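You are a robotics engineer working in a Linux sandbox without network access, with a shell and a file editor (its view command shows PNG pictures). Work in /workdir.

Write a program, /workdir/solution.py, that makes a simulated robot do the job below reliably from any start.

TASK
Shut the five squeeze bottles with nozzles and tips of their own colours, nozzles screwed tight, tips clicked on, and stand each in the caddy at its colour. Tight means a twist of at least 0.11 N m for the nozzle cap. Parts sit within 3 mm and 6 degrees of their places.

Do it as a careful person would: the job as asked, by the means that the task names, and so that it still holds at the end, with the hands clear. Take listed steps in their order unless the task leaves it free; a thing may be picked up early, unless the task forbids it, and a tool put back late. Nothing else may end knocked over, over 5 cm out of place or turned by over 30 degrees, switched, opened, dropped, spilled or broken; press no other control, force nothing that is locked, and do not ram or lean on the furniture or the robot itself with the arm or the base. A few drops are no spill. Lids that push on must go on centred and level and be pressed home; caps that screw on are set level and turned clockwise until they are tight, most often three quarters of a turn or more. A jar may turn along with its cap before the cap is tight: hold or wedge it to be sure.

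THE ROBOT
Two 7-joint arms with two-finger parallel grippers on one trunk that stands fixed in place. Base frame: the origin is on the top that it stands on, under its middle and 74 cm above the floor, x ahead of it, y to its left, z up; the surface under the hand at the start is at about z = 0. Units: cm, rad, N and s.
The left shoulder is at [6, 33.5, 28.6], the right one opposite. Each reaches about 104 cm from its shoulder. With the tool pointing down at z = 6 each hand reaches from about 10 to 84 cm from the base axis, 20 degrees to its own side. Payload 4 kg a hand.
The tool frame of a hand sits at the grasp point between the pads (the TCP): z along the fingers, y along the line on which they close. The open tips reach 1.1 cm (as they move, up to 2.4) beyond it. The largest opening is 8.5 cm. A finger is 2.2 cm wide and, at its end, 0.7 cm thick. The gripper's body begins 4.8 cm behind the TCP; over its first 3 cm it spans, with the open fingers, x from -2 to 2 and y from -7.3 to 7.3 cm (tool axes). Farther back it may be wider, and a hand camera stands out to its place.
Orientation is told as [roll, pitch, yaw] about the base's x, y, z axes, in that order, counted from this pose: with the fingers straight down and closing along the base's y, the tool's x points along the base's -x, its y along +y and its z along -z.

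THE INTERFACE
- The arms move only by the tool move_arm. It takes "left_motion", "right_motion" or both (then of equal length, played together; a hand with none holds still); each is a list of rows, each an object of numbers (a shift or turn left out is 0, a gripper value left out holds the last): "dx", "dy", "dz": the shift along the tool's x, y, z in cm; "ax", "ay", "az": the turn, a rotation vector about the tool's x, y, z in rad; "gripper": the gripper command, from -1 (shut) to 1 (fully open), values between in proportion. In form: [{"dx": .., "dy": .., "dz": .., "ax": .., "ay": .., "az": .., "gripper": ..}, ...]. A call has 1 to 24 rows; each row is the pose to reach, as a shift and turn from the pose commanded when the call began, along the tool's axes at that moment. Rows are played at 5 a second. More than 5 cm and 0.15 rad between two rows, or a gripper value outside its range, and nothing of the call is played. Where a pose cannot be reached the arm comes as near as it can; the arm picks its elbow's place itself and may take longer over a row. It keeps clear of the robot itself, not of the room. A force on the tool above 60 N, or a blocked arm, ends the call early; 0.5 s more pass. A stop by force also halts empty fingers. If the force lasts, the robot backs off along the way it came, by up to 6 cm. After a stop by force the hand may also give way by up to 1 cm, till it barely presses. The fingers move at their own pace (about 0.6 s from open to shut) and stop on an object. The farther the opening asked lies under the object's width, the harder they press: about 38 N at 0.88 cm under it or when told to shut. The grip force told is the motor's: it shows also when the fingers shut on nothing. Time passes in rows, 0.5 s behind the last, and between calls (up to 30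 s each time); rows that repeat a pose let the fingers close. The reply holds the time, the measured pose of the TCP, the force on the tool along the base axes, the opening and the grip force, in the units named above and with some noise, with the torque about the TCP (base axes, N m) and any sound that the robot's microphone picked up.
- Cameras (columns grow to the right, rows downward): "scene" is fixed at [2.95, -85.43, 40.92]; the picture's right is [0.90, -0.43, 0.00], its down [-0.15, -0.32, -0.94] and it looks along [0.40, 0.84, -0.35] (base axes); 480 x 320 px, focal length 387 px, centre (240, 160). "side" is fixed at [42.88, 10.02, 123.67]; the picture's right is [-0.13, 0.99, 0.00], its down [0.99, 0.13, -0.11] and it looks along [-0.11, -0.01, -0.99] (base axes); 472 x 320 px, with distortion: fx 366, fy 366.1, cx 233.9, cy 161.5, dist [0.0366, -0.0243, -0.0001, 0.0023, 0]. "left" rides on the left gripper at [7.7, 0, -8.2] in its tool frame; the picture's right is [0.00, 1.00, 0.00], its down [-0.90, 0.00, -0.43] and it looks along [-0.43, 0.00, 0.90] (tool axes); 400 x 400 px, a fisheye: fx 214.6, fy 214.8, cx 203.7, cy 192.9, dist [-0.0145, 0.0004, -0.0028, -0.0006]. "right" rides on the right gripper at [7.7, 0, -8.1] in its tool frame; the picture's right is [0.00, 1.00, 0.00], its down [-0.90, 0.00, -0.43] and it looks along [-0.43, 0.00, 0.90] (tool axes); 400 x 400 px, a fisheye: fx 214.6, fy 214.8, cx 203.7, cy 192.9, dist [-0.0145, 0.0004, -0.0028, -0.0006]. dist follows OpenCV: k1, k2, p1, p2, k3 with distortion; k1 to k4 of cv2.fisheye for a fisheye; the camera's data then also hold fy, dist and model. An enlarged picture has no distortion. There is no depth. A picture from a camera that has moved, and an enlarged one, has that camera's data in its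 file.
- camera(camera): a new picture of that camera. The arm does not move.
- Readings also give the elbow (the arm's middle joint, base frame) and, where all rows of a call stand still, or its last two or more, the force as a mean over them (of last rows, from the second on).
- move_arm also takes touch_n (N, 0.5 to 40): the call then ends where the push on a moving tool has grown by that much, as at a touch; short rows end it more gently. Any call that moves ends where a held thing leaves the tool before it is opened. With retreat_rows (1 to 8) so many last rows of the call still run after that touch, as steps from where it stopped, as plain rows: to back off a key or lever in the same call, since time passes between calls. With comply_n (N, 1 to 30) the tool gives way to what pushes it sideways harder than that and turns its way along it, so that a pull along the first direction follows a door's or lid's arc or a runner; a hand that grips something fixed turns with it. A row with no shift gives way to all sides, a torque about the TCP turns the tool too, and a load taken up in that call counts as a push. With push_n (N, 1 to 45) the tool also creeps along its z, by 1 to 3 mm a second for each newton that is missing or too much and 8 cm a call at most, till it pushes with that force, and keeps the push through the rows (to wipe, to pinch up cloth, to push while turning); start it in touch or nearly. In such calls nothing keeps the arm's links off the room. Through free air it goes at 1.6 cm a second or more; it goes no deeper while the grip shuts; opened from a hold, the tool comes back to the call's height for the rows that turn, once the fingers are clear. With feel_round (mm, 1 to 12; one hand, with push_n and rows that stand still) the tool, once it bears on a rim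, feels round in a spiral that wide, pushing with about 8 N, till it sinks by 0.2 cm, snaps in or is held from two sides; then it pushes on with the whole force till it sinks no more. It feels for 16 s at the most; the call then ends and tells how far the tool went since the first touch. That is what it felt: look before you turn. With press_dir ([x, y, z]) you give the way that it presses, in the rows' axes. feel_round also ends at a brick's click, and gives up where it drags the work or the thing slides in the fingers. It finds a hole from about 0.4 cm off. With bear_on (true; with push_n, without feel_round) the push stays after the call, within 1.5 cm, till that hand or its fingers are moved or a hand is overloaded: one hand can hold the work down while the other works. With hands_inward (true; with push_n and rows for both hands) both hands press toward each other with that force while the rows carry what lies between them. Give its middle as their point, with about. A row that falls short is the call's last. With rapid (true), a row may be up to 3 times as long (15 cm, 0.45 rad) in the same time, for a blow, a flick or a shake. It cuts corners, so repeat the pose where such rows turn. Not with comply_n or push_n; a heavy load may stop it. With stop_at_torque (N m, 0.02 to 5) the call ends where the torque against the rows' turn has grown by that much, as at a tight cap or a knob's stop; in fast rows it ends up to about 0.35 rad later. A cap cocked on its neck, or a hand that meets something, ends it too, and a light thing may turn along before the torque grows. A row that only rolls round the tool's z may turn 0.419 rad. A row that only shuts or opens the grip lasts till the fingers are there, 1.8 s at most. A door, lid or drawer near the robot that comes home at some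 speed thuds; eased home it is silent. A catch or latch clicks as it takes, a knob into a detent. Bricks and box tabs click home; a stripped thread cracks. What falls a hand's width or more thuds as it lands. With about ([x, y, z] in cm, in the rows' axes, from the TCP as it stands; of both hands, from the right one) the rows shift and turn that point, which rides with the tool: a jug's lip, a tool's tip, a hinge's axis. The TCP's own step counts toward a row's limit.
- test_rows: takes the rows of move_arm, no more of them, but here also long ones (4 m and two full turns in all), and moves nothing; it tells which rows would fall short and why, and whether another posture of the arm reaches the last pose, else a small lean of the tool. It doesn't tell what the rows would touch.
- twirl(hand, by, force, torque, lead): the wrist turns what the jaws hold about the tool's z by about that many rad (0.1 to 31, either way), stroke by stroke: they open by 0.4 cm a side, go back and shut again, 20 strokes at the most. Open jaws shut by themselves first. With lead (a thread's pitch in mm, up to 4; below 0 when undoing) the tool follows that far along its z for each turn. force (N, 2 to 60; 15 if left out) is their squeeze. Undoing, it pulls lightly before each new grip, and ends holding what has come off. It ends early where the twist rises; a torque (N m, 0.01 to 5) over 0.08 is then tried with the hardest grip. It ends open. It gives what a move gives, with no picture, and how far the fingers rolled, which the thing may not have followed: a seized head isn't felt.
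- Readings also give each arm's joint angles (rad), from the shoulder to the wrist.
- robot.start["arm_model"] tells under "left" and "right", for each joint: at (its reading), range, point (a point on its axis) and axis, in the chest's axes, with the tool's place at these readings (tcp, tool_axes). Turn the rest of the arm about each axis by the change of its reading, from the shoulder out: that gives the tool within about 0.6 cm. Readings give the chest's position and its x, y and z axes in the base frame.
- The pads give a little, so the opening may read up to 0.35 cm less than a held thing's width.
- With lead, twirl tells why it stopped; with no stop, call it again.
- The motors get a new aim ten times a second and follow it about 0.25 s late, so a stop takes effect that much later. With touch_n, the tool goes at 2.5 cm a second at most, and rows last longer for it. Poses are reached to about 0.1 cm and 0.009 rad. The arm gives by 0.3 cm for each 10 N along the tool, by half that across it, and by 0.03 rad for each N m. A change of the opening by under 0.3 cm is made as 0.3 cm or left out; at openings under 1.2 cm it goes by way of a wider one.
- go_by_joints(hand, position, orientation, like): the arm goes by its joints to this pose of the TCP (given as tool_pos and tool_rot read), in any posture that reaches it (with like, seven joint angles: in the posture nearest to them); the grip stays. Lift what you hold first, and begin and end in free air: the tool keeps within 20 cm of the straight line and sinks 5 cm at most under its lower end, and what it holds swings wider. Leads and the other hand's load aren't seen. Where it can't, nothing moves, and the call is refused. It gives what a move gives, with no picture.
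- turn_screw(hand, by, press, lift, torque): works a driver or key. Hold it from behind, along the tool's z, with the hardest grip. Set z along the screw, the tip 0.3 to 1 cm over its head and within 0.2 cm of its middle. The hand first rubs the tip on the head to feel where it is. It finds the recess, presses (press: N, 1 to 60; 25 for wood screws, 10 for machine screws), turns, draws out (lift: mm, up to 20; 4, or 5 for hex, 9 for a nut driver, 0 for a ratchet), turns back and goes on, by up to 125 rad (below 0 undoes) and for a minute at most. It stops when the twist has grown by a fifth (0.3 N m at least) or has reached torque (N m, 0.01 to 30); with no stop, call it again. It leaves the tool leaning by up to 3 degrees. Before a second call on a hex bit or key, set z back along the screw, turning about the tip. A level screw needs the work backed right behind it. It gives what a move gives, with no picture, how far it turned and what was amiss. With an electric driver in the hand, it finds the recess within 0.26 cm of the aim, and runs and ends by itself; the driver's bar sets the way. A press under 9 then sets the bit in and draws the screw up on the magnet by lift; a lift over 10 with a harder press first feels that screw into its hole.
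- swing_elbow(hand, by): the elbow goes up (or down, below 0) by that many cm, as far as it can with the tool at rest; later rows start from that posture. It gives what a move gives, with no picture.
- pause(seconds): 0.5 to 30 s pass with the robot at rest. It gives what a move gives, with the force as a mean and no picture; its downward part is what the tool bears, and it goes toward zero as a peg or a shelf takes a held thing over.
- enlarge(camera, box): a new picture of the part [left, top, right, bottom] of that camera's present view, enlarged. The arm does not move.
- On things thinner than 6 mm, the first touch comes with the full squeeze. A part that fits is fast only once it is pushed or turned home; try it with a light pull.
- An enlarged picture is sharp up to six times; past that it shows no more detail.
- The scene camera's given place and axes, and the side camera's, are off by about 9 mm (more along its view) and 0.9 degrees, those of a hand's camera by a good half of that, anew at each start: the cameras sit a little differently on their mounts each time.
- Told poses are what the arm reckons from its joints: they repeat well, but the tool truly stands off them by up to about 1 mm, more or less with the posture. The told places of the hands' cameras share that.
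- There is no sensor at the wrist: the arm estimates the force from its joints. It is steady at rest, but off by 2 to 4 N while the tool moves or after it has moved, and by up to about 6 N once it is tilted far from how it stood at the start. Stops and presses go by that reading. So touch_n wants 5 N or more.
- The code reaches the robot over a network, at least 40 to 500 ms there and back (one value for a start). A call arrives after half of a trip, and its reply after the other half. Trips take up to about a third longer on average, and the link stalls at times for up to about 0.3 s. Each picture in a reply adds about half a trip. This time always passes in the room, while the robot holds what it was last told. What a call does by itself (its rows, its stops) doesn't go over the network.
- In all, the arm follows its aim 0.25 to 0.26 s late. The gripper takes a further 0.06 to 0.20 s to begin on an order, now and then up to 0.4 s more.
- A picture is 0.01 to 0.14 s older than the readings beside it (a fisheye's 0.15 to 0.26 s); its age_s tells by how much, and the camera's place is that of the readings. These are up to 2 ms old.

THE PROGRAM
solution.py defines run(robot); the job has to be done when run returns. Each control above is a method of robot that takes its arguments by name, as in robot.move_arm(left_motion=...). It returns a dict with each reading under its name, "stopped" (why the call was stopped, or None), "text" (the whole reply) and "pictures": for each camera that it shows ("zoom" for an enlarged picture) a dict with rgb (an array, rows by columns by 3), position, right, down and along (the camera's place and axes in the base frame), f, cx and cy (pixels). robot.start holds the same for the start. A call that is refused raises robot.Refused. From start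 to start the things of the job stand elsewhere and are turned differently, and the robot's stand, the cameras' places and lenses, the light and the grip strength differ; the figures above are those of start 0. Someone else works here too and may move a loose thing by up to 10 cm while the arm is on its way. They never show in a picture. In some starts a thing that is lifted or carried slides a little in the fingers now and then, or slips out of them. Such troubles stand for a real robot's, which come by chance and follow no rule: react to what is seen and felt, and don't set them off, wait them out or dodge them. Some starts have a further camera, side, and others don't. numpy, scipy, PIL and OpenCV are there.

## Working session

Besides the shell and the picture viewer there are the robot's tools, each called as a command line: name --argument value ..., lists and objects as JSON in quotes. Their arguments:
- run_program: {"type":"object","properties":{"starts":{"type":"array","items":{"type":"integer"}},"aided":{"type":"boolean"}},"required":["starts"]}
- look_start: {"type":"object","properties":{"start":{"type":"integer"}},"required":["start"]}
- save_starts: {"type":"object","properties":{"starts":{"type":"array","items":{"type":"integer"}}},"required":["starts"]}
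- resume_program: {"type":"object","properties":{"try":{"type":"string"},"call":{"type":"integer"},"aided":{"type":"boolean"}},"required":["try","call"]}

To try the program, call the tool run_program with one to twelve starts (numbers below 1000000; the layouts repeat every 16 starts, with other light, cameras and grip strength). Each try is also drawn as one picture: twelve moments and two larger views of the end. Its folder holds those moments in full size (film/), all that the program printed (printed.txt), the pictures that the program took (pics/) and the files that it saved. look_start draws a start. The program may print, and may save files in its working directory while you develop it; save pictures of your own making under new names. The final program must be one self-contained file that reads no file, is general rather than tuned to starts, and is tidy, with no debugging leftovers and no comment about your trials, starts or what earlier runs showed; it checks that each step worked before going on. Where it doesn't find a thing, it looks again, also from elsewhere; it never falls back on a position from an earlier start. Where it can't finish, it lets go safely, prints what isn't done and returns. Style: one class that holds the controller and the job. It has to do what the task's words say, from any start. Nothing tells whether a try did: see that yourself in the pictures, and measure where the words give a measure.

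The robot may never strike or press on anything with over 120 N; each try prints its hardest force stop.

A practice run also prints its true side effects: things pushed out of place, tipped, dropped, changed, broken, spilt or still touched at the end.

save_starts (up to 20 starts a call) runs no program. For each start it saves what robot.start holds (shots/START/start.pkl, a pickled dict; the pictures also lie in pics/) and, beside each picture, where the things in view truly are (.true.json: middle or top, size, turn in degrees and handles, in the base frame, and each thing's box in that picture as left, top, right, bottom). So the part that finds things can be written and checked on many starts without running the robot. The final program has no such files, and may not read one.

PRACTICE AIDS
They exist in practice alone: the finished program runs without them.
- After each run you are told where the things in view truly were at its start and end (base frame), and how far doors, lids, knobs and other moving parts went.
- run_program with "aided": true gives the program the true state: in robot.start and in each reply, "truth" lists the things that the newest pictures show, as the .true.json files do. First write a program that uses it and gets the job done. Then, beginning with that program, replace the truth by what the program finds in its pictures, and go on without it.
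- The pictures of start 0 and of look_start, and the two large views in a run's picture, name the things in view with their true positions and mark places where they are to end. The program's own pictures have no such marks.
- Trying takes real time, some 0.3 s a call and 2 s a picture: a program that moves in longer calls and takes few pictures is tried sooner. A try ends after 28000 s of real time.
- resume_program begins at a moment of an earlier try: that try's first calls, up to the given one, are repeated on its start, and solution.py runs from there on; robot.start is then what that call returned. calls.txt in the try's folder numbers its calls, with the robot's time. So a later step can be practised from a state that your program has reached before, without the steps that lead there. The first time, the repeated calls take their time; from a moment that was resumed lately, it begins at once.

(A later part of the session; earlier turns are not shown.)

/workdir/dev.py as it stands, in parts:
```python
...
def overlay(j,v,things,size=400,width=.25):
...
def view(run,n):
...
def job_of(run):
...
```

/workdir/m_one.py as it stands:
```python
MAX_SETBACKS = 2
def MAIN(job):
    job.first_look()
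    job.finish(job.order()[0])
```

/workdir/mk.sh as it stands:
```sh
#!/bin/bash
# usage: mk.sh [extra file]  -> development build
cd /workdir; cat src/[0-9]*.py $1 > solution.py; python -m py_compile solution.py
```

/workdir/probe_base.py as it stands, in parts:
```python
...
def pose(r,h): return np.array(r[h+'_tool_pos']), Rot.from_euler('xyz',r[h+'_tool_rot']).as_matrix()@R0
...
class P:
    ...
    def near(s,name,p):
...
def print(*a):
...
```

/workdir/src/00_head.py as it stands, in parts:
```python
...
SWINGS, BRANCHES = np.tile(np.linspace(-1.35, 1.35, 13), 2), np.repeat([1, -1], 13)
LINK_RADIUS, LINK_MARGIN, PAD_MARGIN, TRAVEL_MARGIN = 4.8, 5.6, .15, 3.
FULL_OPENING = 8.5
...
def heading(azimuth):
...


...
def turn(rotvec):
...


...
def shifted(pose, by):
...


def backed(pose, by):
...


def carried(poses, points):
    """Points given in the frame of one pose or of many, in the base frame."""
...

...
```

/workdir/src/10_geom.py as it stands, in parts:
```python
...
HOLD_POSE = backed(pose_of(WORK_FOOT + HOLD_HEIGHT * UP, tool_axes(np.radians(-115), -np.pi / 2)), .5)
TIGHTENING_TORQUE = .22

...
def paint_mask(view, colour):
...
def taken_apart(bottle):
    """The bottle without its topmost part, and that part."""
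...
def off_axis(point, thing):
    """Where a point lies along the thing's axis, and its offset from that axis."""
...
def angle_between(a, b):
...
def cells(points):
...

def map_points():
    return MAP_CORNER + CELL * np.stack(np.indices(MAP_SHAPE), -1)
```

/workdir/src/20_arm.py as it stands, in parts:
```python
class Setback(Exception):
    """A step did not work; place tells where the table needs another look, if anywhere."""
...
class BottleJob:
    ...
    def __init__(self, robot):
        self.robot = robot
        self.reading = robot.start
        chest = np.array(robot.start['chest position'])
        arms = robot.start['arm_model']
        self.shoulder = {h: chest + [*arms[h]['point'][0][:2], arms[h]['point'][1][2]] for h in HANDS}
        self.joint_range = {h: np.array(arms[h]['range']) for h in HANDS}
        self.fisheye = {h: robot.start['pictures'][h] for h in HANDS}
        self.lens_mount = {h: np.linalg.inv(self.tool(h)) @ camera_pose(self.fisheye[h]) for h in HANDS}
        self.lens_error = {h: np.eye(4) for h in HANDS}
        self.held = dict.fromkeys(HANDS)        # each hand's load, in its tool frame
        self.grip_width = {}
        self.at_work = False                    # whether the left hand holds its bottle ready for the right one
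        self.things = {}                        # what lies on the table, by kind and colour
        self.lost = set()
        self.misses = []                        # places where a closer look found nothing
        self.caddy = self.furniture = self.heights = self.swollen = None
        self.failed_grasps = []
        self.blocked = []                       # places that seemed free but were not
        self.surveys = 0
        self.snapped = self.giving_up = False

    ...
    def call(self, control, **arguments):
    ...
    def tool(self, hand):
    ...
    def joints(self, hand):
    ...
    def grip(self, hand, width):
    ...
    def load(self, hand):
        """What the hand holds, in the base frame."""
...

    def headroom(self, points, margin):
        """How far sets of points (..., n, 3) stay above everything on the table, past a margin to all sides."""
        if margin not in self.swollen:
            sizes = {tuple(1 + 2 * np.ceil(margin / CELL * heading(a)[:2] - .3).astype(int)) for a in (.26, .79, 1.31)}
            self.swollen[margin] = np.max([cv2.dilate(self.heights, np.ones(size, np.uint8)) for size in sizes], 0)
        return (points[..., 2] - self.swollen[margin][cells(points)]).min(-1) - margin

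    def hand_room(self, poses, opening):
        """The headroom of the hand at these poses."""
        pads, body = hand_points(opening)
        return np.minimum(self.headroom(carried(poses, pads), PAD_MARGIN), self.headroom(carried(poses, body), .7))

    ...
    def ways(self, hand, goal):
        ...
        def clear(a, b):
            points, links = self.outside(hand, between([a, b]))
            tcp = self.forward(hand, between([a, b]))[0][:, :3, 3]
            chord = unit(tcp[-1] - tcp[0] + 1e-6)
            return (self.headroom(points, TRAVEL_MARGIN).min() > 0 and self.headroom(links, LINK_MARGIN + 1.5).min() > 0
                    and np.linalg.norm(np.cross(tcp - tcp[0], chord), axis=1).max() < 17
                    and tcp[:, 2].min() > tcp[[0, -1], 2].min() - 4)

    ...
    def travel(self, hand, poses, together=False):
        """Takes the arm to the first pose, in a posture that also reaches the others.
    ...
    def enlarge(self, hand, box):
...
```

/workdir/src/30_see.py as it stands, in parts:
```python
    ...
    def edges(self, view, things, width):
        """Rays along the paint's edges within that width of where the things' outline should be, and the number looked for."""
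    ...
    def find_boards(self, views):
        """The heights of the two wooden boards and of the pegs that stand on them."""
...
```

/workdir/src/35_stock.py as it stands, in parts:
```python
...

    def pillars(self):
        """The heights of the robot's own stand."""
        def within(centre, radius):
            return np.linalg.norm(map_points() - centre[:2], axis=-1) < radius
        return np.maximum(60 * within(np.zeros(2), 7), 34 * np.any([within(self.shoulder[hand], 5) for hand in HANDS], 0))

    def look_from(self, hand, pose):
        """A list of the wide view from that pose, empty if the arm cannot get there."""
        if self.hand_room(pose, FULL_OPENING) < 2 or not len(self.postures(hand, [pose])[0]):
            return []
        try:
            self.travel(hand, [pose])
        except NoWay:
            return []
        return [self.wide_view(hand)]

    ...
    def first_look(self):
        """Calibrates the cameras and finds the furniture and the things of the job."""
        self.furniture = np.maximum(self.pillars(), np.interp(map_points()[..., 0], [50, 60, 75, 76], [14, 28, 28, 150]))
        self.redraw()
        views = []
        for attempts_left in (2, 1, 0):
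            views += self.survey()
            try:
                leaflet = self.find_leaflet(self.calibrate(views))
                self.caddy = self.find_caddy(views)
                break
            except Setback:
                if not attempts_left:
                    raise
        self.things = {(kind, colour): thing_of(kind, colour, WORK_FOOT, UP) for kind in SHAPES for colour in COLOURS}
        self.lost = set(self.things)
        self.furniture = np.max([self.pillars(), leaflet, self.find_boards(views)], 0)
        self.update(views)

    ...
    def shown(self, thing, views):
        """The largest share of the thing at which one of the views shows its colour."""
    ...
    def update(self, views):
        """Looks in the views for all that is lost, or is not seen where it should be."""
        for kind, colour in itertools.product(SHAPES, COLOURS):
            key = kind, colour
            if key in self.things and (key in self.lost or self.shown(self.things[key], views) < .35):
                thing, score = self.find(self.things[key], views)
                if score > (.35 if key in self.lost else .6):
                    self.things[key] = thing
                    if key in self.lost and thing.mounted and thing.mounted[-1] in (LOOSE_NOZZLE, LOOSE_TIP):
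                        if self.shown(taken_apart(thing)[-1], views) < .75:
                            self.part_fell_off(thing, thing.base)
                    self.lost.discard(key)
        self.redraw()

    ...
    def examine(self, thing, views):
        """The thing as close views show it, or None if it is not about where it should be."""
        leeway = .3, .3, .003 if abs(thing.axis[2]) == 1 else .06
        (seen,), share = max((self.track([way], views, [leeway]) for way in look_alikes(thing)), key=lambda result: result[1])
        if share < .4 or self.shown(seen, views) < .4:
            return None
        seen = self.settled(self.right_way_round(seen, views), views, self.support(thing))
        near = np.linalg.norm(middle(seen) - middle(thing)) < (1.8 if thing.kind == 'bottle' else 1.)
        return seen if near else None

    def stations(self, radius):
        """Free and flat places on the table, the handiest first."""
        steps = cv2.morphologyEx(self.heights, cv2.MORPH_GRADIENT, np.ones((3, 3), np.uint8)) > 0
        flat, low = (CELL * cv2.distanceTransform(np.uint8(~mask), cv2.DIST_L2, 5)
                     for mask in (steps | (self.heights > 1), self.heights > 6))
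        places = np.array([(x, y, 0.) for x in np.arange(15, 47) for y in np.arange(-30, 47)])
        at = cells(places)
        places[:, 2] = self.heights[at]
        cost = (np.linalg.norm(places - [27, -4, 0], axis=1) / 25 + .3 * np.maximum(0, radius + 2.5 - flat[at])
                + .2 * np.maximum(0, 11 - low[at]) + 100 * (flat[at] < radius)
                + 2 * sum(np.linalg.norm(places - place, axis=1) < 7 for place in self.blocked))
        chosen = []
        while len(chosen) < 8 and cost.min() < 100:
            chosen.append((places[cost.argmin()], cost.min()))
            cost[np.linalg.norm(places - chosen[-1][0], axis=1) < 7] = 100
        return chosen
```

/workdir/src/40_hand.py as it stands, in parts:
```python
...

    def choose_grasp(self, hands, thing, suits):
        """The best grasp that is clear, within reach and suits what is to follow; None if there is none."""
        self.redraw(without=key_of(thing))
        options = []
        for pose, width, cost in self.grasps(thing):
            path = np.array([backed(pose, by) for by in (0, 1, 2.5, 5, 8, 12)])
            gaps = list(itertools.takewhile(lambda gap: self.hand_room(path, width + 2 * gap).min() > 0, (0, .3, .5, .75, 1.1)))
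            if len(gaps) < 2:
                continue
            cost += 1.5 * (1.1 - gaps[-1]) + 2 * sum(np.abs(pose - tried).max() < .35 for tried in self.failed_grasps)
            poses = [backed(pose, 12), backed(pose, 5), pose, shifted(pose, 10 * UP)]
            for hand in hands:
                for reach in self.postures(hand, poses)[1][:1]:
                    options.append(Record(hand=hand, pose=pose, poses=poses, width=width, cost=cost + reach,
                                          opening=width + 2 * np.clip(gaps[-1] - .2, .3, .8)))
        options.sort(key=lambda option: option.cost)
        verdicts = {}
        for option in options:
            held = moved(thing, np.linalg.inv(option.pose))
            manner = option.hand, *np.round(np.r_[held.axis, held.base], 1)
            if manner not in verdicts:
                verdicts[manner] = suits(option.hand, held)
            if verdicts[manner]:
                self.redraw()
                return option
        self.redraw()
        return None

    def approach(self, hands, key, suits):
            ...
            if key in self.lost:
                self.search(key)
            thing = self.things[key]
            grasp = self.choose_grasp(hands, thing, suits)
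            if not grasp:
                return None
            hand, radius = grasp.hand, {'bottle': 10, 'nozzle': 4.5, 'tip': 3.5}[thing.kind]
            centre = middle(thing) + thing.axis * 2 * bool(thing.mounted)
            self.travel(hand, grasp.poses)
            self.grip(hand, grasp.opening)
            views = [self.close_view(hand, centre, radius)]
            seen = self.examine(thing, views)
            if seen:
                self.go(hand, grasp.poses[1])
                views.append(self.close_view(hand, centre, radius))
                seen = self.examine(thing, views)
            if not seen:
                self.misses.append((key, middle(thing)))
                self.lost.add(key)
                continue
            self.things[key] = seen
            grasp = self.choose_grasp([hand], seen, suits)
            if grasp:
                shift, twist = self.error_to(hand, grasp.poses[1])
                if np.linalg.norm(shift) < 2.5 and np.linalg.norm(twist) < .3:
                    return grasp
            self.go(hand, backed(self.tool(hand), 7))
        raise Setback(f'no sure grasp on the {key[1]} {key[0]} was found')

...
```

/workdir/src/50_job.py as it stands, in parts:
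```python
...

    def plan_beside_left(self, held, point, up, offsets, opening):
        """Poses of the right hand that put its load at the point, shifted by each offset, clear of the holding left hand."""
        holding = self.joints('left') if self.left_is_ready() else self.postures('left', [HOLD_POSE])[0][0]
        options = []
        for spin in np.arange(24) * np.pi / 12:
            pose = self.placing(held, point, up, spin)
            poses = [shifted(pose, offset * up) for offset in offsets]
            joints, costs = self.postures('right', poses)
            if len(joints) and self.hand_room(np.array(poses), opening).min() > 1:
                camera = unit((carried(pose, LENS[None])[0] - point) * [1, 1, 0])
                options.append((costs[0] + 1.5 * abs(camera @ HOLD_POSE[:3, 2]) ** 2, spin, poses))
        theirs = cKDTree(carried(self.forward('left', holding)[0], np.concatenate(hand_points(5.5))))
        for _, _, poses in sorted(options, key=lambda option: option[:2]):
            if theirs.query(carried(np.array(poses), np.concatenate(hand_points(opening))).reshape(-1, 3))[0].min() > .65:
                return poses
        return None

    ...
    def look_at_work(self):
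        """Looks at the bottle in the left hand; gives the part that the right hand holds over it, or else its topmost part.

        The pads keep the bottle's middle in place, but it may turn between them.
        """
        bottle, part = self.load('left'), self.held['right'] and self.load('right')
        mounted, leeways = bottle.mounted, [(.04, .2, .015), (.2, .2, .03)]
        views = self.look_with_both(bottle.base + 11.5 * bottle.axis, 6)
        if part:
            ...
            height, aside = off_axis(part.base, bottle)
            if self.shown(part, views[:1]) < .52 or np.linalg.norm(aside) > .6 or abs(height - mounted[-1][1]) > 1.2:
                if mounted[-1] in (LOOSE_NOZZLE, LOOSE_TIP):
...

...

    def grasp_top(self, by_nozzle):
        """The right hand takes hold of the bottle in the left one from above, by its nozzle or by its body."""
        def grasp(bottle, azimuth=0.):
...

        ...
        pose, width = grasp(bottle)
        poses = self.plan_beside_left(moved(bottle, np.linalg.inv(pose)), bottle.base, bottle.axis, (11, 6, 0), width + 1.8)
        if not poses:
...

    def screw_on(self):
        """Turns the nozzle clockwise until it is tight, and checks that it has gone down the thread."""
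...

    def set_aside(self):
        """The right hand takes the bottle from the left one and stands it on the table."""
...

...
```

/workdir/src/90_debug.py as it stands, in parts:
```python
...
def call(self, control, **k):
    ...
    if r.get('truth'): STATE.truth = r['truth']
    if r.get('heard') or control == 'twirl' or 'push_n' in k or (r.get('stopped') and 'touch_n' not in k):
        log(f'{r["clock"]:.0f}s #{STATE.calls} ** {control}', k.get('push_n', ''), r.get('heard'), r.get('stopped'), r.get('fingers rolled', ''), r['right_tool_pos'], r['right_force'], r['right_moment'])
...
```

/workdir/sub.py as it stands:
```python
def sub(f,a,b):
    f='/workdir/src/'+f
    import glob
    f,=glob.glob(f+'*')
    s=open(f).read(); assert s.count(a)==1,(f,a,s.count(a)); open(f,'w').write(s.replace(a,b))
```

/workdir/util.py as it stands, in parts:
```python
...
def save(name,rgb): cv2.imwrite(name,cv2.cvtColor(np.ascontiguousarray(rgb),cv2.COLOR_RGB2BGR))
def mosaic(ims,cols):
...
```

resume_program --try "023_start5" --call 187 --aided true

```text
start 5: the program ran to its end; ended at 321 s after 13 calls; force stops 0; side effects: sq teal is still touched; picture: runs/025_start5/film.png
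truly, at the start (base frame, cm): bottle caddy middle [26.6, -5.1, 2.1], turned 5.0 degrees; squeeze bottle middle [33.2, 30.2, 6.4], turned -76.0 degrees; squeeze bottle middle [18.7, 34.3, 6.4], turned 112.0 degrees; squeeze bottle middle [31.9, 22.7, 6.4], turned -101.0 degrees; squeeze bottle middle [30.6, 7.1, 5.5], turned -56.0 degrees; squeeze bottle middle [22.8, 27.0, 6.4], turned -111.0 degrees; nozzle cap middle [28.6, -15.9, 1.4], turned -153.0 degrees; tip cap middle [14.2, -14.2, 0.7], turned 72.0 degrees; nozzle cap middle [41.6, -39.5, 2.3], turned -22.0 degrees; tip cap middle [41.3, -34.0, 1.6], turned 18.0 degrees; nozzle cap middle [28.1, -40.3, 2.3], turned 104.0 degrees; tip cap middle [18.7, -43.9, 1.6], turned 90.0 degrees; nozzle cap middle [36.2, -30.8, 2.3], turned -36.0 degrees; tip cap middle [19.6, -33.7, 1.6], turned 96.0 degrees; nozzle cap middle [38.8, -52.6, 1.4], turned -160.0 degrees; tip cap middle [26.6, -45.5, 1.6], turned -23.0 degrees
truly, at the end (base frame, cm): bottle caddy middle [26.6, -5.1, 2.1], turned 5.0 degrees; squeeze bottle middle [33.2, 30.2, 6.4], turned -76.0 degrees; squeeze bottle middle [18.7, 34.3, 6.4], turned 112.0 degrees; squeeze bottle middle [31.9, 22.7, 6.4], turned -101.0 degrees; squeeze bottle middle [31.0, -10.0, 25.5], turned -27.0 degrees; squeeze bottle middle [22.8, 27.0, 6.4], turned -111.0 degrees; nozzle cap middle [28.6, -15.9, 1.4], turned -153.0 degrees; tip cap middle [14.2, -14.2, 0.7], turned 72.0 degrees; nozzle cap middle [41.5, -39.8, 2.3], turned -109.0 degrees; tip cap middle [41.2, -33.7, 1.5], turned 107.0 degrees; nozzle cap middle [27.7, -40.3, 2.3], turned -173.0 degrees; tip cap middle [18.4, -43.9, 1.5], turned 178.0 degrees; nozzle cap middle [31.0, -10.0, 32.0],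 turned 29.0 degrees; tip cap middle [19.3, -33.7, 1.5], turned -176.0 degrees; nozzle cap middle [38.8, -52.6, 1.4], turned -160.0 degrees; tip cap middle [26.5, -45.8, 1.5], turned -112.0 degrees
e 274.0 [30.94, -9.97, 32.18] [-0.01, -0.005, 1.373] [-0.079, 0.154, -0.946, 1.712, 0.134, 1.332, -2.66] [-0.9, -1.4, 8.9] 2.8 None [([31.1, -9.9, 25.4], 1), ([31.0, -10.0, 32.1], 1)]
open 275.5 [30.94, -9.96, 31.84] [-0.01, -0.005, 1.373] [-0.077, 0.155, -0.944, 1.723, 0.136, 1.319, -2.662] [0.8, -0.7, -0.7] 3.68 None [([31.0, -10.0, 25.5], 0), ([31.0, -10.0, 32.2], 0)]
back 276.8 [30.94, -9.96, 31.88] [-0.018, 0.001, 2.159] [-0.349, 0.333, -1.428, 1.721, 0.347, 1.368, -2.121] [-0.8, 0.0, 0.7] 3.68 None [([31.0, -10.0, 25.5], 0), ([31.0, -10.0, 32.2], 0)]
[([31.0, -10.0, 25.5], 0), ([31.0, -10.0, 32.2], 0)]
back 278.3 [30.98, -10.0, 31.87] [-0.007, 0.009, 2.937] [-0.335, 0.543, -1.663, 1.716, 0.55, 1.485, -1.593] [0.3, 0.3, -0.3] 3.68 None [([31.0, -10.0, 25.5], 0), ([31.0, -10.0, 32.2], 0)]
[([31.0, -10.0, 25.5], 0), ([31.0, -10.0, 32.2], 0)]
back 279.9 [30.96, -9.92, 31.83] [0.003, 0.012, -2.564] [-0.246, 0.754, -1.861, 1.719, 0.733, 1.655, -1.059] [2.2, -0.2, -2.4] 3.68 None [([31.0, -10.0, 25.5], 0), ([31.0, -10.0, 32.2], 0)]
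[([31.0, -10.0, 25.5], 0), ([31.0, -10.0, 32.2], 0)]
back 281.4 [30.94, -9.93, 31.79] [0.009, 0.007, -1.787] [-0.131, 0.948, -2.04, 1.721, 0.864, 1.848, -0.492] [1.4, 0.6, -1.6] 3.68 None [([31.0, -10.0, 25.5], 0), ([31.0, -10.0, 32.2], 0)]
[([31.0, -10.0, 25.5], 0), ([31.0, -10.0, 32.2], 0)]
twirl 288.1 [30.97, -9.98, 31.8] [0.0, 0.014, -2.792] [-0.351, 0.435, -1.548, 1.721, 0.45, 1.417, -0.915] [0.0, 0.8, -1.6] 4.16 None [([31.0, -10.0, 25.5], 0), ([31.0, -10.0, 32.2], 0)]
twirl 320.2 [30.97, -9.99, 31.67] [-0.004, 0.014, -3.14] [-0.206, 0.201, -1.127, 1.726, 0.195, 1.321, -0.958] [1.3, 0.2, -1.9] 4.12 the twist at the wrist rose to the torque asked for [([31.0, -10.0, 25.5], 1), ([31.0, -10.0, 32.0], 1)]
[([31.0, -10.0, 25.5], 1), ([31.0, -10.0, 32.0], 1)]
```

```bash
cd /workdir && grep -h twirl runs/023_*/log.txt | cut -c1-200; cat > solution.py <<'E'
import numpy as np
def show(robot, tag, r):
    p = robot.pause(seconds=1)
    t = robot.enlarge(camera='left', box=[100, 0, 300, 200])
    T = [u for u in t.get('truth', []) if np.linalg.norm(np.subtract(u['centre'], [31, -10, 29])) < 9]
    print(tag, p['right_tool_rot'][2], 'L', r['left_moment'][2], p['left_moment'][2], 'R', r['right_moment'][2], p['right_moment'][2], r.get('heard') or '', r['stopped'] or '',
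          [(u['centre'][2], [v for k, v in u.items() if 'turn' in k or 'yaw' in k]) for u in T])
    return p
def run(robot):
    p = show(robot, 'start', robot.start); print([k for k in p if 'mean' in k])
    show(robot, 'shut', robot.move_arm(right_motion=[{'gripper': -1}] * 2))
    for k in range(14):
        show(robot, '+', robot.move_arm(right_motion=[{'az': .05}]))
    for k in range(14):
        show(robot, '-', robot.move_arm(right_motion=[{'az': -.1}]))
E
grep twirl runs/023_start1/calls.txt
```

```text
418s #234 ** twirl  None the twist at the wrist rose to the torque asked for 10.996 [31.02, -10.01, 31.79] [-1.1, -0.5, -0.6] [0.2, 0.0, 0.08]
348s #187 ** twirl  None the twist at the wrist rose to the torque asked for 10.821 [30.93, -9.78, 31.72] [0.9, -1.2, -0.7] [0.19, -0.03, -0.11]
320s #186 ** twirl  None the twist at the wrist rose to the torque asked for 10.996 [30.82, -9.93, 31.99] [1.7, 0.2, 2.9] [0.03, 0.21, -0.17]
328s #189 ** twirl  None None 9.46 [31.03, -9.93, 32.24] [-0.2, 1.9, 0.7] [-0.32, -0.11, -0.16]
354s #190 ** twirl  None the twist at the wrist rose to the torque asked for 2.077 [31.04, -9.88, 32.13] [-0.6, 0.7, 1.4] [-0.32, -0.23, -0.02]
390s #187 ** twirl  None the twist at the wrist rose to the torque asked for 10.821 [30.99, -9.86, 32.03] [-3.6, 2.7, -0.2] [-0.46, -0.41, -0.05]
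291s #188 ** twirl  None the grip shut on nothing 0.0 [31.56, -11.09, 31.73] [-1.6, 0.3, -0.1] [-0.13, 0.18, -0.01]
355s #192 ** twirl  None the twist at the wrist rose to the torque asked for 11.432 [31.05, -9.95, 31.85] [2.2, 3.2, -0.7] [-0.26, 0.2, -0.06]
187 348.4 s twirl
```

resume_program --try "023_start1" --call 187 --aided true

```text
start 1: the program ran to its end; ended at 446 s after 89 calls; force stops 0; side effects: sq teal is still touched; sq teal nozzle is still touched; picture: runs/026_start1/film.png
truly, at the start (base frame, cm): bottle caddy middle [37.1, 7.6, 2.1], turned -95.0 degrees; squeeze bottle middle [40.5, 43.6, 6.4], turned -69.0 degrees; squeeze bottle middle [28.0, 61.5, 2.1], turned 4.0 degrees; squeeze bottle middle [39.3, 35.9, 6.4], turned 101.0 degrees; squeeze bottle middle [26.5, 29.2, 6.4], turned -160.0 degrees; squeeze bottle middle [16.0, 33.3, 5.5], turned -29.0 degrees; nozzle cap middle [33.6, -28.8, 2.3], turned -119.0 degrees; tip cap middle [52.2, -21.9, 0.7], turned -20.0 degrees; nozzle cap middle [51.4, -30.8, 1.4], turned 67.0 degrees; tip cap middle [23.2, -38.7, 0.7], turned -86.0 degrees; nozzle cap middle [41.3, -23.4, 2.3], turned -1.0 degrees; tip cap middle [43.7, -39.2, 0.7], turned -61.0 degrees; nozzle cap middle [20.7, 15.9, 1.4], turned -133.0 degrees; tip cap middle [19.8, -1.0, 0.7], turned 4.0 degrees; nozzle cap middle [29.2, -30.2, 2.3], turned -24.0 degrees; tip cap middle [21.5, -11.8, 0.6], turned -170.0 degrees
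truly, at the end (base frame, cm): bottle caddy middle [37.1, 7.6, 2.1], turned -95.0 degrees; squeeze bottle middle [40.5, 43.6, 6.4], turned -69.0 degrees; squeeze bottle middle [28.0, 61.5, 2.1], turned 4.0 degrees; squeeze bottle middle [39.3, 35.9, 6.4], turned 101.0 degrees; squeeze bottle middle [31.0, -9.9, 25.4], turned -162.0 degrees; squeeze bottle middle [16.0, 33.3, 5.5], turned -29.0 degrees; nozzle cap middle [33.6, -28.8, 2.3], turned -119.0 degrees; tip cap middle [52.2, -21.9, 0.7], turned -20.0 degrees; nozzle cap middle [51.4, -30.8, 1.4], turned 67.0 degrees; tip cap middle [23.2, -38.7, 0.7], turned -86.0 degrees; nozzle cap middle [41.3, -23.4, 2.3], turned -1.0 degrees; tip cap middle [43.7, -39.2, 0.7], turned -61.0 degrees; nozzle cap middle [31.0, -9.8, 31.6], turned 32.0 degrees; tip cap middle [19.8, -1.0, 0.7], turned 4.0 degrees; nozzle cap middle [29.2, -30.2, 2.3], turned -24.0 degrees; tip cap middle [21.5, -11.8, 0.6], turned -170.0 degrees
start -2.672 L -0.08 -0.08 R -0.11 -0.11  the twist at the wrist rose to the torque asked for [(25.4, [-160.0]), (31.6, [-45.0])]
['left_mean force', 'right_mean force']
shut -2.672 L -0.22 -0.24 R -0.15 -0.13   [(25.4, [-160.0]), (31.6, [-45.0])]
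+ -2.7 L -0.57 -0.78 R 0.53 0.69   [(25.4, [-160.0]), (31.6, [-46.0])]
+ -2.752 L -0.73 -0.49 R 0.68 0.33   [(25.4, [-161.0]), (31.6, [-47.0])]
+ -2.808 L -0.7 -0.73 R 0.43 0.37   [(25.4, [-161.0]), (31.6, [-47.0])]
+ -2.852 L -0.7 -0.6 R 0.25 0.06   [(25.4, [-161.0]), (31.6, [-47.0])]
+ -2.908 L -0.72 -0.55 R 0.26 0.09   [(25.4, [-161.0]), (31.6, [-47.0])]
+ -2.957 L -0.72 -0.67 R 0.36 0.27   [(25.4, [-162.0]), (31.6, [-47.0])]
+ -3.013 L -0.55 -0.37 R 0.21 -0.03   [(25.4, [-161.0]), (31.6, [-47.0])]
+ -3.061 L -0.48 -0.43 R 0.04 0.01   [(25.4, [-162.0]), (31.6, [-47.0])]
+ -3.11 L -0.36 -0.37 R 0.26 0.24   [(25.4, [-162.0]), (31.6, [-47.0])]
+ 3.121 L -0.31 -0.21 R -0.07 -0.16   [(25.4, [-162.0]), (31.6, [-47.0])]
+ 3.072 L -0.49 -0.48 R 0.13 0.12   [(25.5, [-162.0]), (31.6, [-47.0])]
+ 3.023 L -0.46 -0.45 R 0.13 0.15   [(25.5, [-162.0]), (31.6, [-47.0])]
+ 2.974 L -0.51 -0.22 R 0.37 0.09   [(25.5, [-162.0]), (31.6, [-47.0])]
+ 2.929 L -0.79 -0.65 R 0.66 0.49   [(25.4, [-162.0]), (31.6, [-47.0])]
- 3.007 L 0.17 0.09 R -0.21 -0.22   [(25.4, [-161.0]), (31.6, [-43.0])]
- 3.107 L 0.07 0.04 R -0.16 -0.23   [(25.4, [-162.0]), (31.6, [-37.0])]
- -3.074 L -0.13 -0.16 R -0.26 -0.24   [(25.4, [-162.0]), (31.6, [-31.0])]
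- -2.972 L -0.02 -0.06 R -0.1 -0.07   [(25.4, [-162.0]), (31.6, [-26.0])]
- -2.873 L -0.1 -0.1 R 0.11 0.11   [(25.4, [-162.0]), (31.6, [-20.0])]
- -2.773 L 0.03 0.0 R -0.23 -0.23   [(25.4, [-162.0]), (31.6, [-14.0])]
- -2.674 L -0.03 -0.04 R -0.19 -0.18   [(25.4, [-162.0]), (31.6, [-8.0])]
- -2.573 L -0.06 -0.06 R -0.05 -0.08   [(25.4, [-162.0]), (31.6, [-3.0])]
- -2.475 L -0.08 -0.05 R -0.1 -0.1   [(25.4, [-162.0]), (31.6, [3.0])]
- -2.376 L -0.03 -0.09 R -0.17 -0.19   [(25.4, [-162.0]), (31.6, [9.0])]
- -2.269 L -0.02 -0.01 R -0.14 -0.13   [(25.4, [-162.0]), (31.6, [15.0])]
- -2.171 L -0.01 -0.06 R -0.12 -0.09   [(25.4, [-162.0]), (31.6, [20.0])]
- -2.07 L -0.01 -0.05 R -0.17 -0.16   [(25.4, [-162.0]), (31.6, [26.0])]
- -1.974 L 0.04 0.05 R -0.29 -0.27   [(25.4, [-162.0]), (31.6, [32.0])]
```

```bash
cd /workdir && cat > solution.py <<'E'
import numpy as np, cv2
ims = []
def show(robot, tag, r):
    print(tag, r['clock'], r['right_tool_pos'], r['right_tool_rot'], r['right_joint angles'], r['right_force'], r['left_force'], r['right_gripper_width'], r['stopped'], r.get('fingers rolled'), r.get('strokes'))
    robot.pause(seconds=.5)
    ims.append(np.r_[robot.enlarge(camera='left', box=[120, 10, 280, 170])['pictures']['zoom']['rgb'], robot.enlarge(camera='right', box=[100, 130, 300, 330])['pictures']['zoom']['rgb']])
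def run(robot):
    print(list(robot.start))
    show(robot, 'start', robot.start)
    for by in (.1, 1, 3):
        show(robot, 'twirl', robot.twirl(hand='right', by=by, lead=3, torque=.22))
    cv2.imwrite('m.png', np.concatenate(ims, 1)[..., ::-1])
E
```

```text
(no output)
```

resume_program --try "023_start5" --call 187

```text
start 5: the program ran to its end; ended at 323 s after 15 calls; force stops 0; side effects: sq teal is still touched; picture: runs/027_start5/film.png
truly, at the start (base frame, cm): bottle caddy middle [26.6, -5.1, 2.1], turned 5.0 degrees; squeeze bottle middle [33.2, 30.2, 6.4], turned -76.0 degrees; squeeze bottle middle [18.7, 34.3, 6.4], turned 112.0 degrees; squeeze bottle middle [31.9, 22.7, 6.4], turned -101.0 degrees; squeeze bottle middle [30.6, 7.1, 5.5], turned -56.0 degrees; squeeze bottle middle [22.8, 27.0, 6.4], turned -111.0 degrees; nozzle cap middle [28.6, -15.9, 1.4], turned -153.0 degrees; tip cap middle [14.2, -14.2, 0.7], turned 72.0 degrees; nozzle cap middle [41.6, -39.5, 2.3], turned -22.0 degrees; tip cap middle [41.3, -34.0, 1.6], turned 18.0 degrees; nozzle cap middle [28.1, -40.3, 2.3], turned 104.0 degrees; tip cap middle [18.7, -43.9, 1.6], turned 90.0 degrees; nozzle cap middle [36.2, -30.8, 2.3], turned -36.0 degrees; tip cap middle [19.6, -33.7, 1.6], turned 96.0 degrees; nozzle cap middle [38.8, -52.6, 1.4], turned -160.0 degrees; tip cap middle [26.6, -45.5, 1.6], turned -23.0 degrees
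truly, at the end (base frame, cm): bottle caddy middle [26.6, -5.1, 2.1], turned 5.0 degrees; squeeze bottle middle [33.2, 30.2, 6.4], turned -76.0 degrees; squeeze bottle middle [18.7, 34.3, 6.4], turned 112.0 degrees; squeeze bottle middle [31.9, 22.7, 6.4], turned -101.0 degrees; squeeze bottle middle [31.0, -9.9, 25.5], turned -27.0 degrees; squeeze bottle middle [22.8, 27.0, 6.4], turned -111.0 degrees; nozzle cap middle [28.6, -15.9, 1.4], turned -153.0 degrees; tip cap middle [14.2, -14.2, 0.7], turned 72.0 degrees; nozzle cap middle [41.5, -39.8, 2.3], turned -109.0 degrees; tip cap middle [41.2, -33.7, 1.5], turned 107.0 degrees; nozzle cap middle [27.7, -40.3, 2.3], turned -173.0 degrees; tip cap middle [18.4, -43.9, 1.5], turned 178.0 degrees; nozzle cap middle [31.0, -10.0, 32.0], turned 3.0 degrees; tip cap middle [19.3, -33.7, 1.5], turned -176.0 degrees; nozzle cap middle [38.8, -52.6, 1.4], turned -160.0 degrees; tip cap middle [26.5, -45.8, 1.5], turned -112.0 degrees
['stopped', 'text', 'clock', 'left_tool_pos', 'left_tool_rot', 'left_force', 'left_moment', 'left_gripper_width', 'left_grasp_force', 'left_joint angles', 'left_elbow', 'right_tool_pos', 'right_tool_rot', 'right_force', 'right_moment', 'right_gripper_width', 'right_grasp_force', 'right_joint angles', 'right_elbow', "right joints allow a turn about the tool's z of", 'chest position', 'chest axes', 'pictures', 'arm_model']
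start 274.0 [30.94, -9.97, 32.18] [-0.01, -0.005, 1.373] [-0.079, 0.154, -0.946, 1.712, 0.134, 1.332, -2.66] [-0.9, -1.4, 8.9] [-2.1, -1.3, -7.1] 2.8 None None None
twirl 287.0 [30.98, -9.95, 32.35] [-0.01, 0.002, 2.339] [-0.131, 0.166, -1.011, 1.707, 0.147, 1.337, -1.709] [-0.3, 0.4, -1.1] [-3.9, -2.1, 0.3] 4.16 None 0.105 1
twirl 295.1 [30.96, -9.97, 32.25] [-0.01, -0.005, 1.337] [0.175, 0.11, -0.637, 1.717, 0.075, 1.326, -2.63] [0.3, 0.7, -1.1] [-4.4, -1.8, 0.1] 4.16 None 0.995 1
twirl 321.0 [30.96, -9.9, 32.08] [-0.01, 0.004, 1.476] [0.267, 0.108, -0.541, 1.717, 0.068, 1.328, -2.485] [0.6, 1.4, -0.4] [-3.0, -2.0, 0.3] 4.16 None 3.002 3
```

```bash
cd /workdir && export OMP_NUM_THREADS=1 OPENBLAS_NUM_THREADS=1 && cat > t31.py <<'E'
from dev import *
run=sys.argv[1]; j=job_of(run); ims=[]; ms=[]
print(j.joint_range['right'])
for n in sys.argv[3:]:
    v=view(run,int(n)); j.lens_error=v.lens
    th=[t for t in v.held.values() if t]
    ims.append(overlay(j,v,th)); ms.append(np.repeat(paint_mask(v,sys.argv[2])[...,None]*255,3,2))
save('v/a.png',mosaic(ims+ms,len(ims)))
E
python t31.py 023_start11 orange 33 34 35 36; for s in 3 9; do grep -h -B4 -A1 '!!' runs/023_start$s/log.txt | sed -E 's/ +/ /g; s/\[ /[/g' | cut -c1-200; echo; done
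```

```text
[[-3.05  3.05]
 [-2.2   2.2 ]
 [-3.05  3.05]
 [ 0.03  2.53]
 [-3.05  3.05]
 [-2.04  2.04]
 [-3.05  3.05]]
362s #200 choose_grasp -> {hand=right pose=<[27.12 1.65 2.79] x[0.01 -0.87 -0.5 ] z[-0. 0.5 -0.87]> width=1.90 cost=4.58 opening=3.50}
362s #200 travel right, [<[27.18 -4.35 13.18] x[0.01 -0.87 -0.5 ] z[-0. 0.5 -0.87]>, <[27.15
362s #200 make_way left, array
362s #200 travel left, [<[34. 36. 30.] x[-0. -0. 1.] z[-0.42 -0.91 -0. ]>]
!! SETBACK the left arm finds no way
362s #200 recover the left arm finds no way
--
549s #338 travel right, [<[37.06 -5.15 25.25] x[-0.97 0.26 0. ] z[0. 0. -1.]>, <[37.06 -5.15
553s #342 examine -> b:teal [37.05 -5.12 0.9 ] [0. 0. 1.] [9.65, 12.55] err [0.15 -0.02 0. ] tilt 0
555s #345 examine -> b:teal [37.04 -5.13 0.9 ] [0. 0. 1.] [9.65, 12.55] err [0.14 -0.03 0. ] tilt 0
555s #345 choose_grasp -> {hand=right pose=<[37.06 -5.15 13.25] x[-0.71 0.71 0. ] z[0. 0. -1.]> width=2.80 cost=0.08 opening=4.40}
!! SETBACK no sure grasp on the teal bottle was found
557s #346 recover no sure grasp on the teal bottle was found
--
606s #394 travel right, [<[37.06 -5.15 25.25] x[-0.97 0.26 0. ] z[0. 0. -1.]>, <[37.06 -5.15
609s #398 examine -> b:teal [37.05 -5.15 0.9 ] [0. 0. 1.] [9.65, 12.55] err [0.15 -0.05 0. ] tilt 0
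612s #401 examine -> b:teal [37.04 -5.15 0.9 ] [0. 0. 1.] [9.65, 12.55] err [0.14 -0.05 0. ] tilt 0
612s #401 choose_grasp -> {hand=right pose=<[37.06 -5.17 13.25] x[-0.71 0.71 0. ] z[0. 0. -1.]> width=2.80 cost=0.08 opening=4.40}
!! SETBACK no sure grasp on the teal bottle was found
Traceback (most recent call last):

364s #202 choose_grasp -> {hand=right pose=<[39.22 -36.51 2.8 ] x[0.79 -0.55 -0.26] z[-0.21 0.15 -0.97]> width=1.30 cost=0.52 opening=2.90}
364s #202 travel right, [<[41.77 -38.27 14.39] x[0.79 -0.55 -0.26] z[-0.21 0.15 -0.97]>, <[4
364s #202 make_way left, array
364s #202 travel left, [<[34. 36. 30.] x[-0. -0. 1.] z[-0.42 -0.91 -0. ]>]
!! SETBACK the left arm finds no way
364s #202 recover the left arm finds no way
--
381s #213 feel -> 0.04
384s #214 close_on -> True
 fit v39 share 0.79 t moved [0.1 -0.01 -0.01] 1.8deg
388s #218 travel right, [<[32.48 -11.27 44.94] x[-0.17 0.17 0.97] z[-0.69 0.69 -0.24]>, <[3
#220 !! go_by_joints was refused: it found no way there; nothing moved
#222 !! go_by_joints was refused: it found no way there; nothing moved
#224 !! go_by_joints was refused: it found no way there; nothing moved
#226 !! go_by_joints was refused: it found no way there; nothing moved
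 fit v41 share 0.85 b moved [-0.01 -0.02 -0.1 ] 0.3deg t moved [-0.05 0.02 0.02] 0.1deg
```

View /workdir/v/a.png

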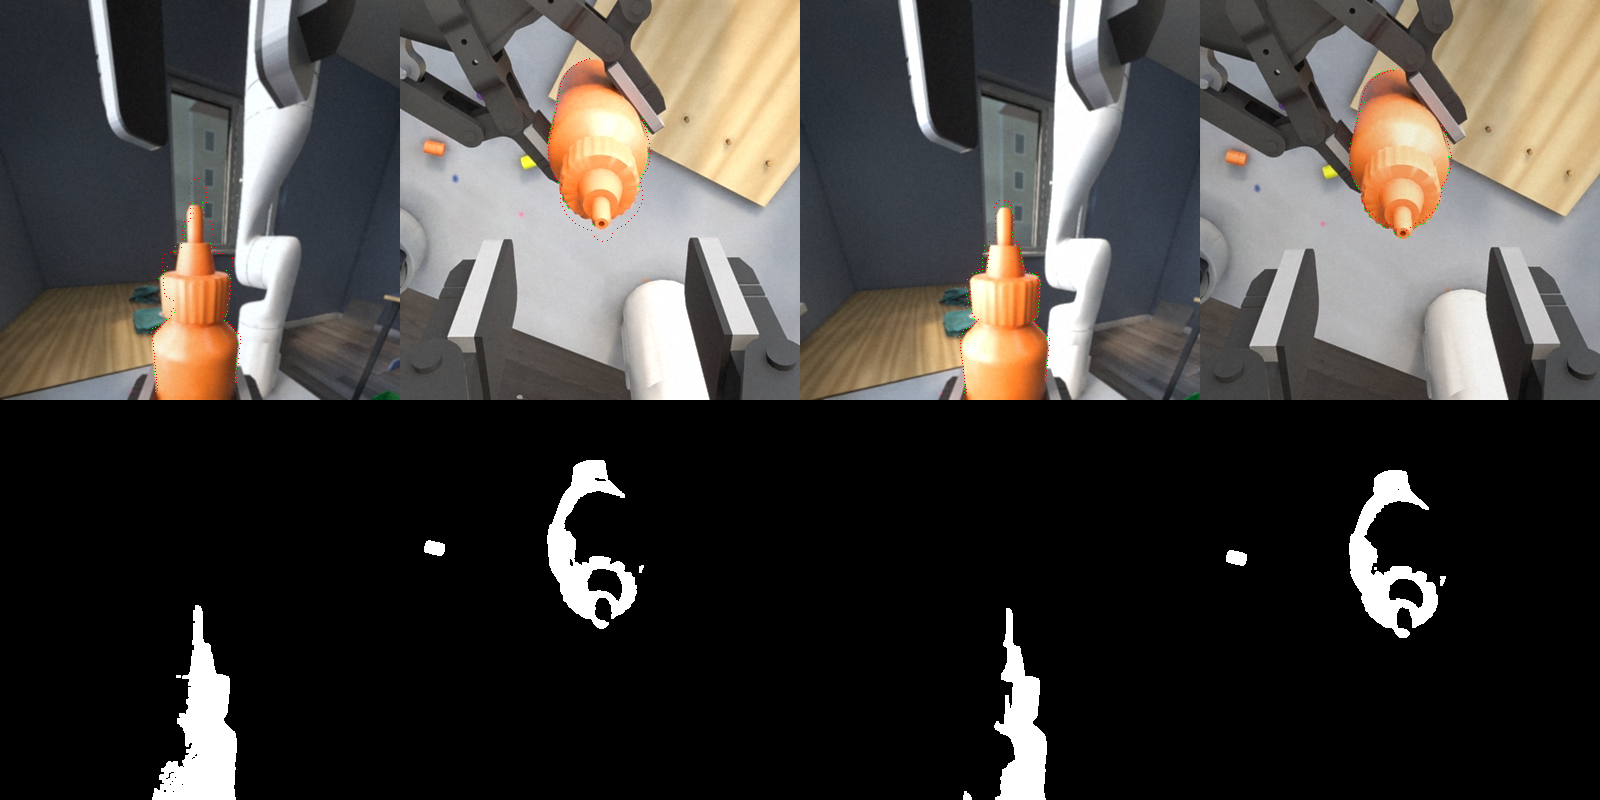

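```bash
cd /workdir && export OMP_NUM_THREADS=1 OPENBLAS_NUM_THREADS=1 && python - <<'E'
from sub import sub
# pillars apart from the height map
sub('20', '''    def headroom(self, points, margin):
        """How far sets of points (..., n, 3) stay above everything on the table, past a margin to all sides."""
        if margin not in self.swollen:
            sizes = {tuple(1 + 2 * np.ceil(margin / CELL * heading(a)[:2] - .3).astype(int)) for a in (.26, .79, 1.31)}
            self.swollen[margin] = np.max([cv2.dilate(self.heights, np.ones(size, np.uint8)) for size in sizes], 0)
        return (points[..., 2] - self.swollen[margin][cells(points)]).min(-1) - margin
''', '''    def headroom(self, points, margin, spare=0.):
        """How far sets of points (..., n, 3) stay above everything, past a margin to all sides.

        They are to keep the spare distance besides from all but the robot's own stand.
        """
        if (margin, spare) not in self.swollen:
            self.swollen[margin, spare] = np.maximum(swollen(self.heights, margin + spare), swollen(self.stand, margin))
        return (points[..., 2] - self.swollen[margin, spare][cells(points)]).min(-1)
''')
sub('10', '''def map_points():
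    return MAP_CORNER + CELL * np.stack(np.indices(MAP_SHAPE), -1)
''', '''def map_points():
    return MAP_CORNER + CELL * np.stack(np.indices(MAP_SHAPE), -1)


def swollen(heights, margin):
    """A height map grown by a margin, to all sides and upward."""
    sizes = {tuple(1 + 2 * np.ceil(margin / CELL * heading(a)[:2] - .3).astype(int)) for a in (.26, .79, 1.31)}
    return margin + np.max([cv2.dilate(heights, np.ones(size, np.uint8)) for size in sizes], 0)


def pillar(centre, radius, height):
    return np.float32(height * (np.linalg.norm(map_points() - centre[:2], axis=-1) < radius))
''')
sub('20', "self.headroom(carried(poses, body), .7))", "self.headroom(carried(poses, body), BODY_MARGIN))")
sub('20', "self.headroom(points, TRAVEL_MARGIN).min() > 0 and self.headroom(links, LINK_MARGIN + 1.5).min() > 0", "self.headroom(points, BODY_MARGIN, 2.3).min() > 0 and self.headroom(links, LINK_MARGIN, 1.5).min() > 0")
sub('00', "PAD_MARGIN, TRAVEL_MARGIN = 4.8, 5.6, .15, 3.", "PAD_MARGIN, BODY_MARGIN = 4.8, 5.6, .15, .7")
sub('20', "        self.joint_range = {", "        self.stand = np.max([pillar(chest, 7, 60)] + [pillar(self.shoulder[h], 5, 34) for h in HANDS], 0)\n        self.joint_range = {")
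s=open('src/35_stock.py').read(); a=s.index("    def pillars(self):"); b=s.index("    def look_from(")
open('src/35_stock.py','w').write(s[:a]+s[b:])
sub('35', "np.maximum(self.pillars(), np.interp(map_points()[..., 0], [50, 60, 75, 76], [14, 28, 28, 150]))", "np.interp(map_points()[..., 0], [50, 60, 75, 76], [14, 28, 28, 150])")
sub('35', "np.max([self.pillars(), leaflet, self.find_boards(views)], 0)", "np.maximum(leaflet, self.find_boards(views))")
sub('35', """        steps = cv2.morphologyEx(self.heights, cv2.MORPH_GRADIENT, np.ones((3, 3), np.uint8)) > 0
""", """        heights = np.maximum(self.heights, self.stand)
        steps = cv2.morphologyEx(heights, cv2.MORPH_GRADIENT, np.ones((3, 3), np.uint8)) > 0
""")
sub('35', "(steps | (self.heights > 1), self.heights > 6))", "(steps | (heights > 1), heights > 6))")
sub('35', "places[:, 2] = self.heights[at]", "places[:, 2] = heights[at]")
# over-exposed paint
sub('35', "if self.shown(taken_apart(thing)[-1], views) < .75:", "if self.shown(taken_apart(thing)[-1], views) < .75 * self.shown(taken_apart(thing)[0], views):")
sub('35', "self.shown(seen, views) < .4:", "self.shown(seen, views) < .2:")
sub('50', "            if self.shown(part, views[:1]) < .52 or np", "            found, sought = self.edges(views[0], [part], .15)\n            if len(found) < .3 * sought or np")
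# grasp choice
sub('40', '''    def choose_grasp(self, hands, thing, suits):
        """The best grasp that is clear, within reach and suits what is to follow; None if there is none."""''',
'''    def choose_grasp(self, hands, thing, suits, near=None):
        """The best grasp that is clear, within reach and suits what is to follow; None if there is none.

        Grasps that are turned like the pose near come first.
        """''')
sub('40', "            poses = [backed(pose, 12), backed(pose, 5), pose, shifted(pose, 10 * UP)]\n", """            if near is not None:
                cost += 3 * min(1., np.linalg.norm(pose[:3, :3] - near[:3, :3]))
            poses = [backed(pose, 12), backed(pose, 5), pose, shifted(pose, 10 * UP)]
""")
sub('40', "grasp = self.choose_grasp([hand], seen, suits)", "grasp = self.choose_grasp([hand], seen, suits, near=grasp.pose)")
sub('40', """            self.travel(hand, grasp.poses)
            self.grip(hand, grasp.opening)
""", """            try:
                self.travel(hand, grasp.poses)
            except NoWay:
                self.failed_grasps.append(grasp.pose)
                continue
            self.grip(hand, grasp.opening)
""")
# own strokes
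sub('50', '''    def plan_beside_left(self, held, point, up, offsets, opening):
        """Poses of the right hand that put its load at the point, shifted by each offset, clear of the holding left hand."""''',
'''    def plan_beside_left(self, held, point, up, offsets, opening, wound_back=False):
        """Poses of the right hand that put its load at the point, shifted by each offset, clear of the holding left hand.

        A wrist that is wound back has room for a long clockwise turn.
        """''')
sub('50', "options.append((costs[0] + 1.5 * abs(camera @ HOLD_POSE[:3, 2]) ** 2, spin, poses))", "options.append((costs[0] + 1.5 * abs(camera @ HOLD_POSE[:3, 2]) ** 2 + 3 * wound_back * max(0, 2.1 - joints[0, 6]), spin, poses))")
sub('50', "def grasp_top(self, by_nozzle):", "def grasp_top(self, by_nozzle, wound_back=False):")
sub('50', "(11, 6, 0), width + 1.8)", "(11, 6, 0), width + 1.8, wound_back)")
s=open('src/50_job.py').read(); a=s.index("    def screw_on(self):"); b=s.index("    def set_aside(self):")
s=s[:a]+'''    def turn_nozzle(self, angle, rows, sink=0., **options):
        """Turns the right hand clockwise and follows the thread; tells why it was stopped, if it was."""
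        motion = [{'az': turned, 'dz': sink + turned * THREAD_PITCH / (2 * np.pi)} for turned in np.linspace(0, angle, rows).tolist()]
        return self.call('move_arm', right_motion=motion, **options)['stopped']

    def screw_on(self):
        """Turns the nozzle stroke by stroke, until the holding hand feels it tight and it is seen to be down the thread."""
        for _ in range(7):
            self.grasp_top(by_nozzle=True, wound_back=True)
            at_rest = self.reading['left_moment'][2]
            self.turn_nozzle(STROKE, 24, sink=.15, stop_at_torque=TIGHTENING_TORQUE)
            twist = at_rest - self.reading['left_moment'][2]
            self.turn_nozzle(.12, 4)
            twist = at_rest - self.reading['left_moment'][2]
            self.grip('right', 2 * RADIUS['nozzle'] + 1.8)
            self.go('right', backed(self.tool('right'), 6))
            if twist > TIGHTENING_TORQUE:
                self.held['left'].mounted = [TIGHT_NOZZLE]
                nozzle, bottle = self.look_at_work(), self.load('left')
                if off_axis(nozzle.base, bottle)[0] < TIGHT_NOZZLE[1] + .2 and angle_between(nozzle.axis, bottle.axis) < .08:
                    return self.go('right', backed(self.tool('right'), 7))
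                self.held['left'].mounted = [LOOSE_NOZZLE]
        raise Setback('the nozzle is not tight yet')

'''+s[b:]
open('src/50_job.py','w').write(s)
sub('10', "TIGHTENING_TORQUE = .22", "THREAD_PITCH, STROKE, TIGHTENING_TORQUE = .3, 4.7, .3")
sub('90', "    if r.get('heard') or control == 'twirl' or 'push_n' in k", "    if k.get('right_motion') and set(k['right_motion'][0]) == {'az', 'dz'}:\n        log(f'#{STATE.calls} turn', self.last_moment, r['left_moment'][2], r['right_moment'][2], r['right_tool_rot'][2], r['right_joint angles'], r['right_tool_pos'], r['left_force'], r['stopped'])\n    self.last_moment = self.reading['left_moment'][2]\n    if r.get('heard') or control == 'twirl' or 'push_n' in k")
E
grep -n "pillars\|TRAVEL_MARGIN" src/*.py; ./mk.sh m_one.py
```

```text
(no output)
```

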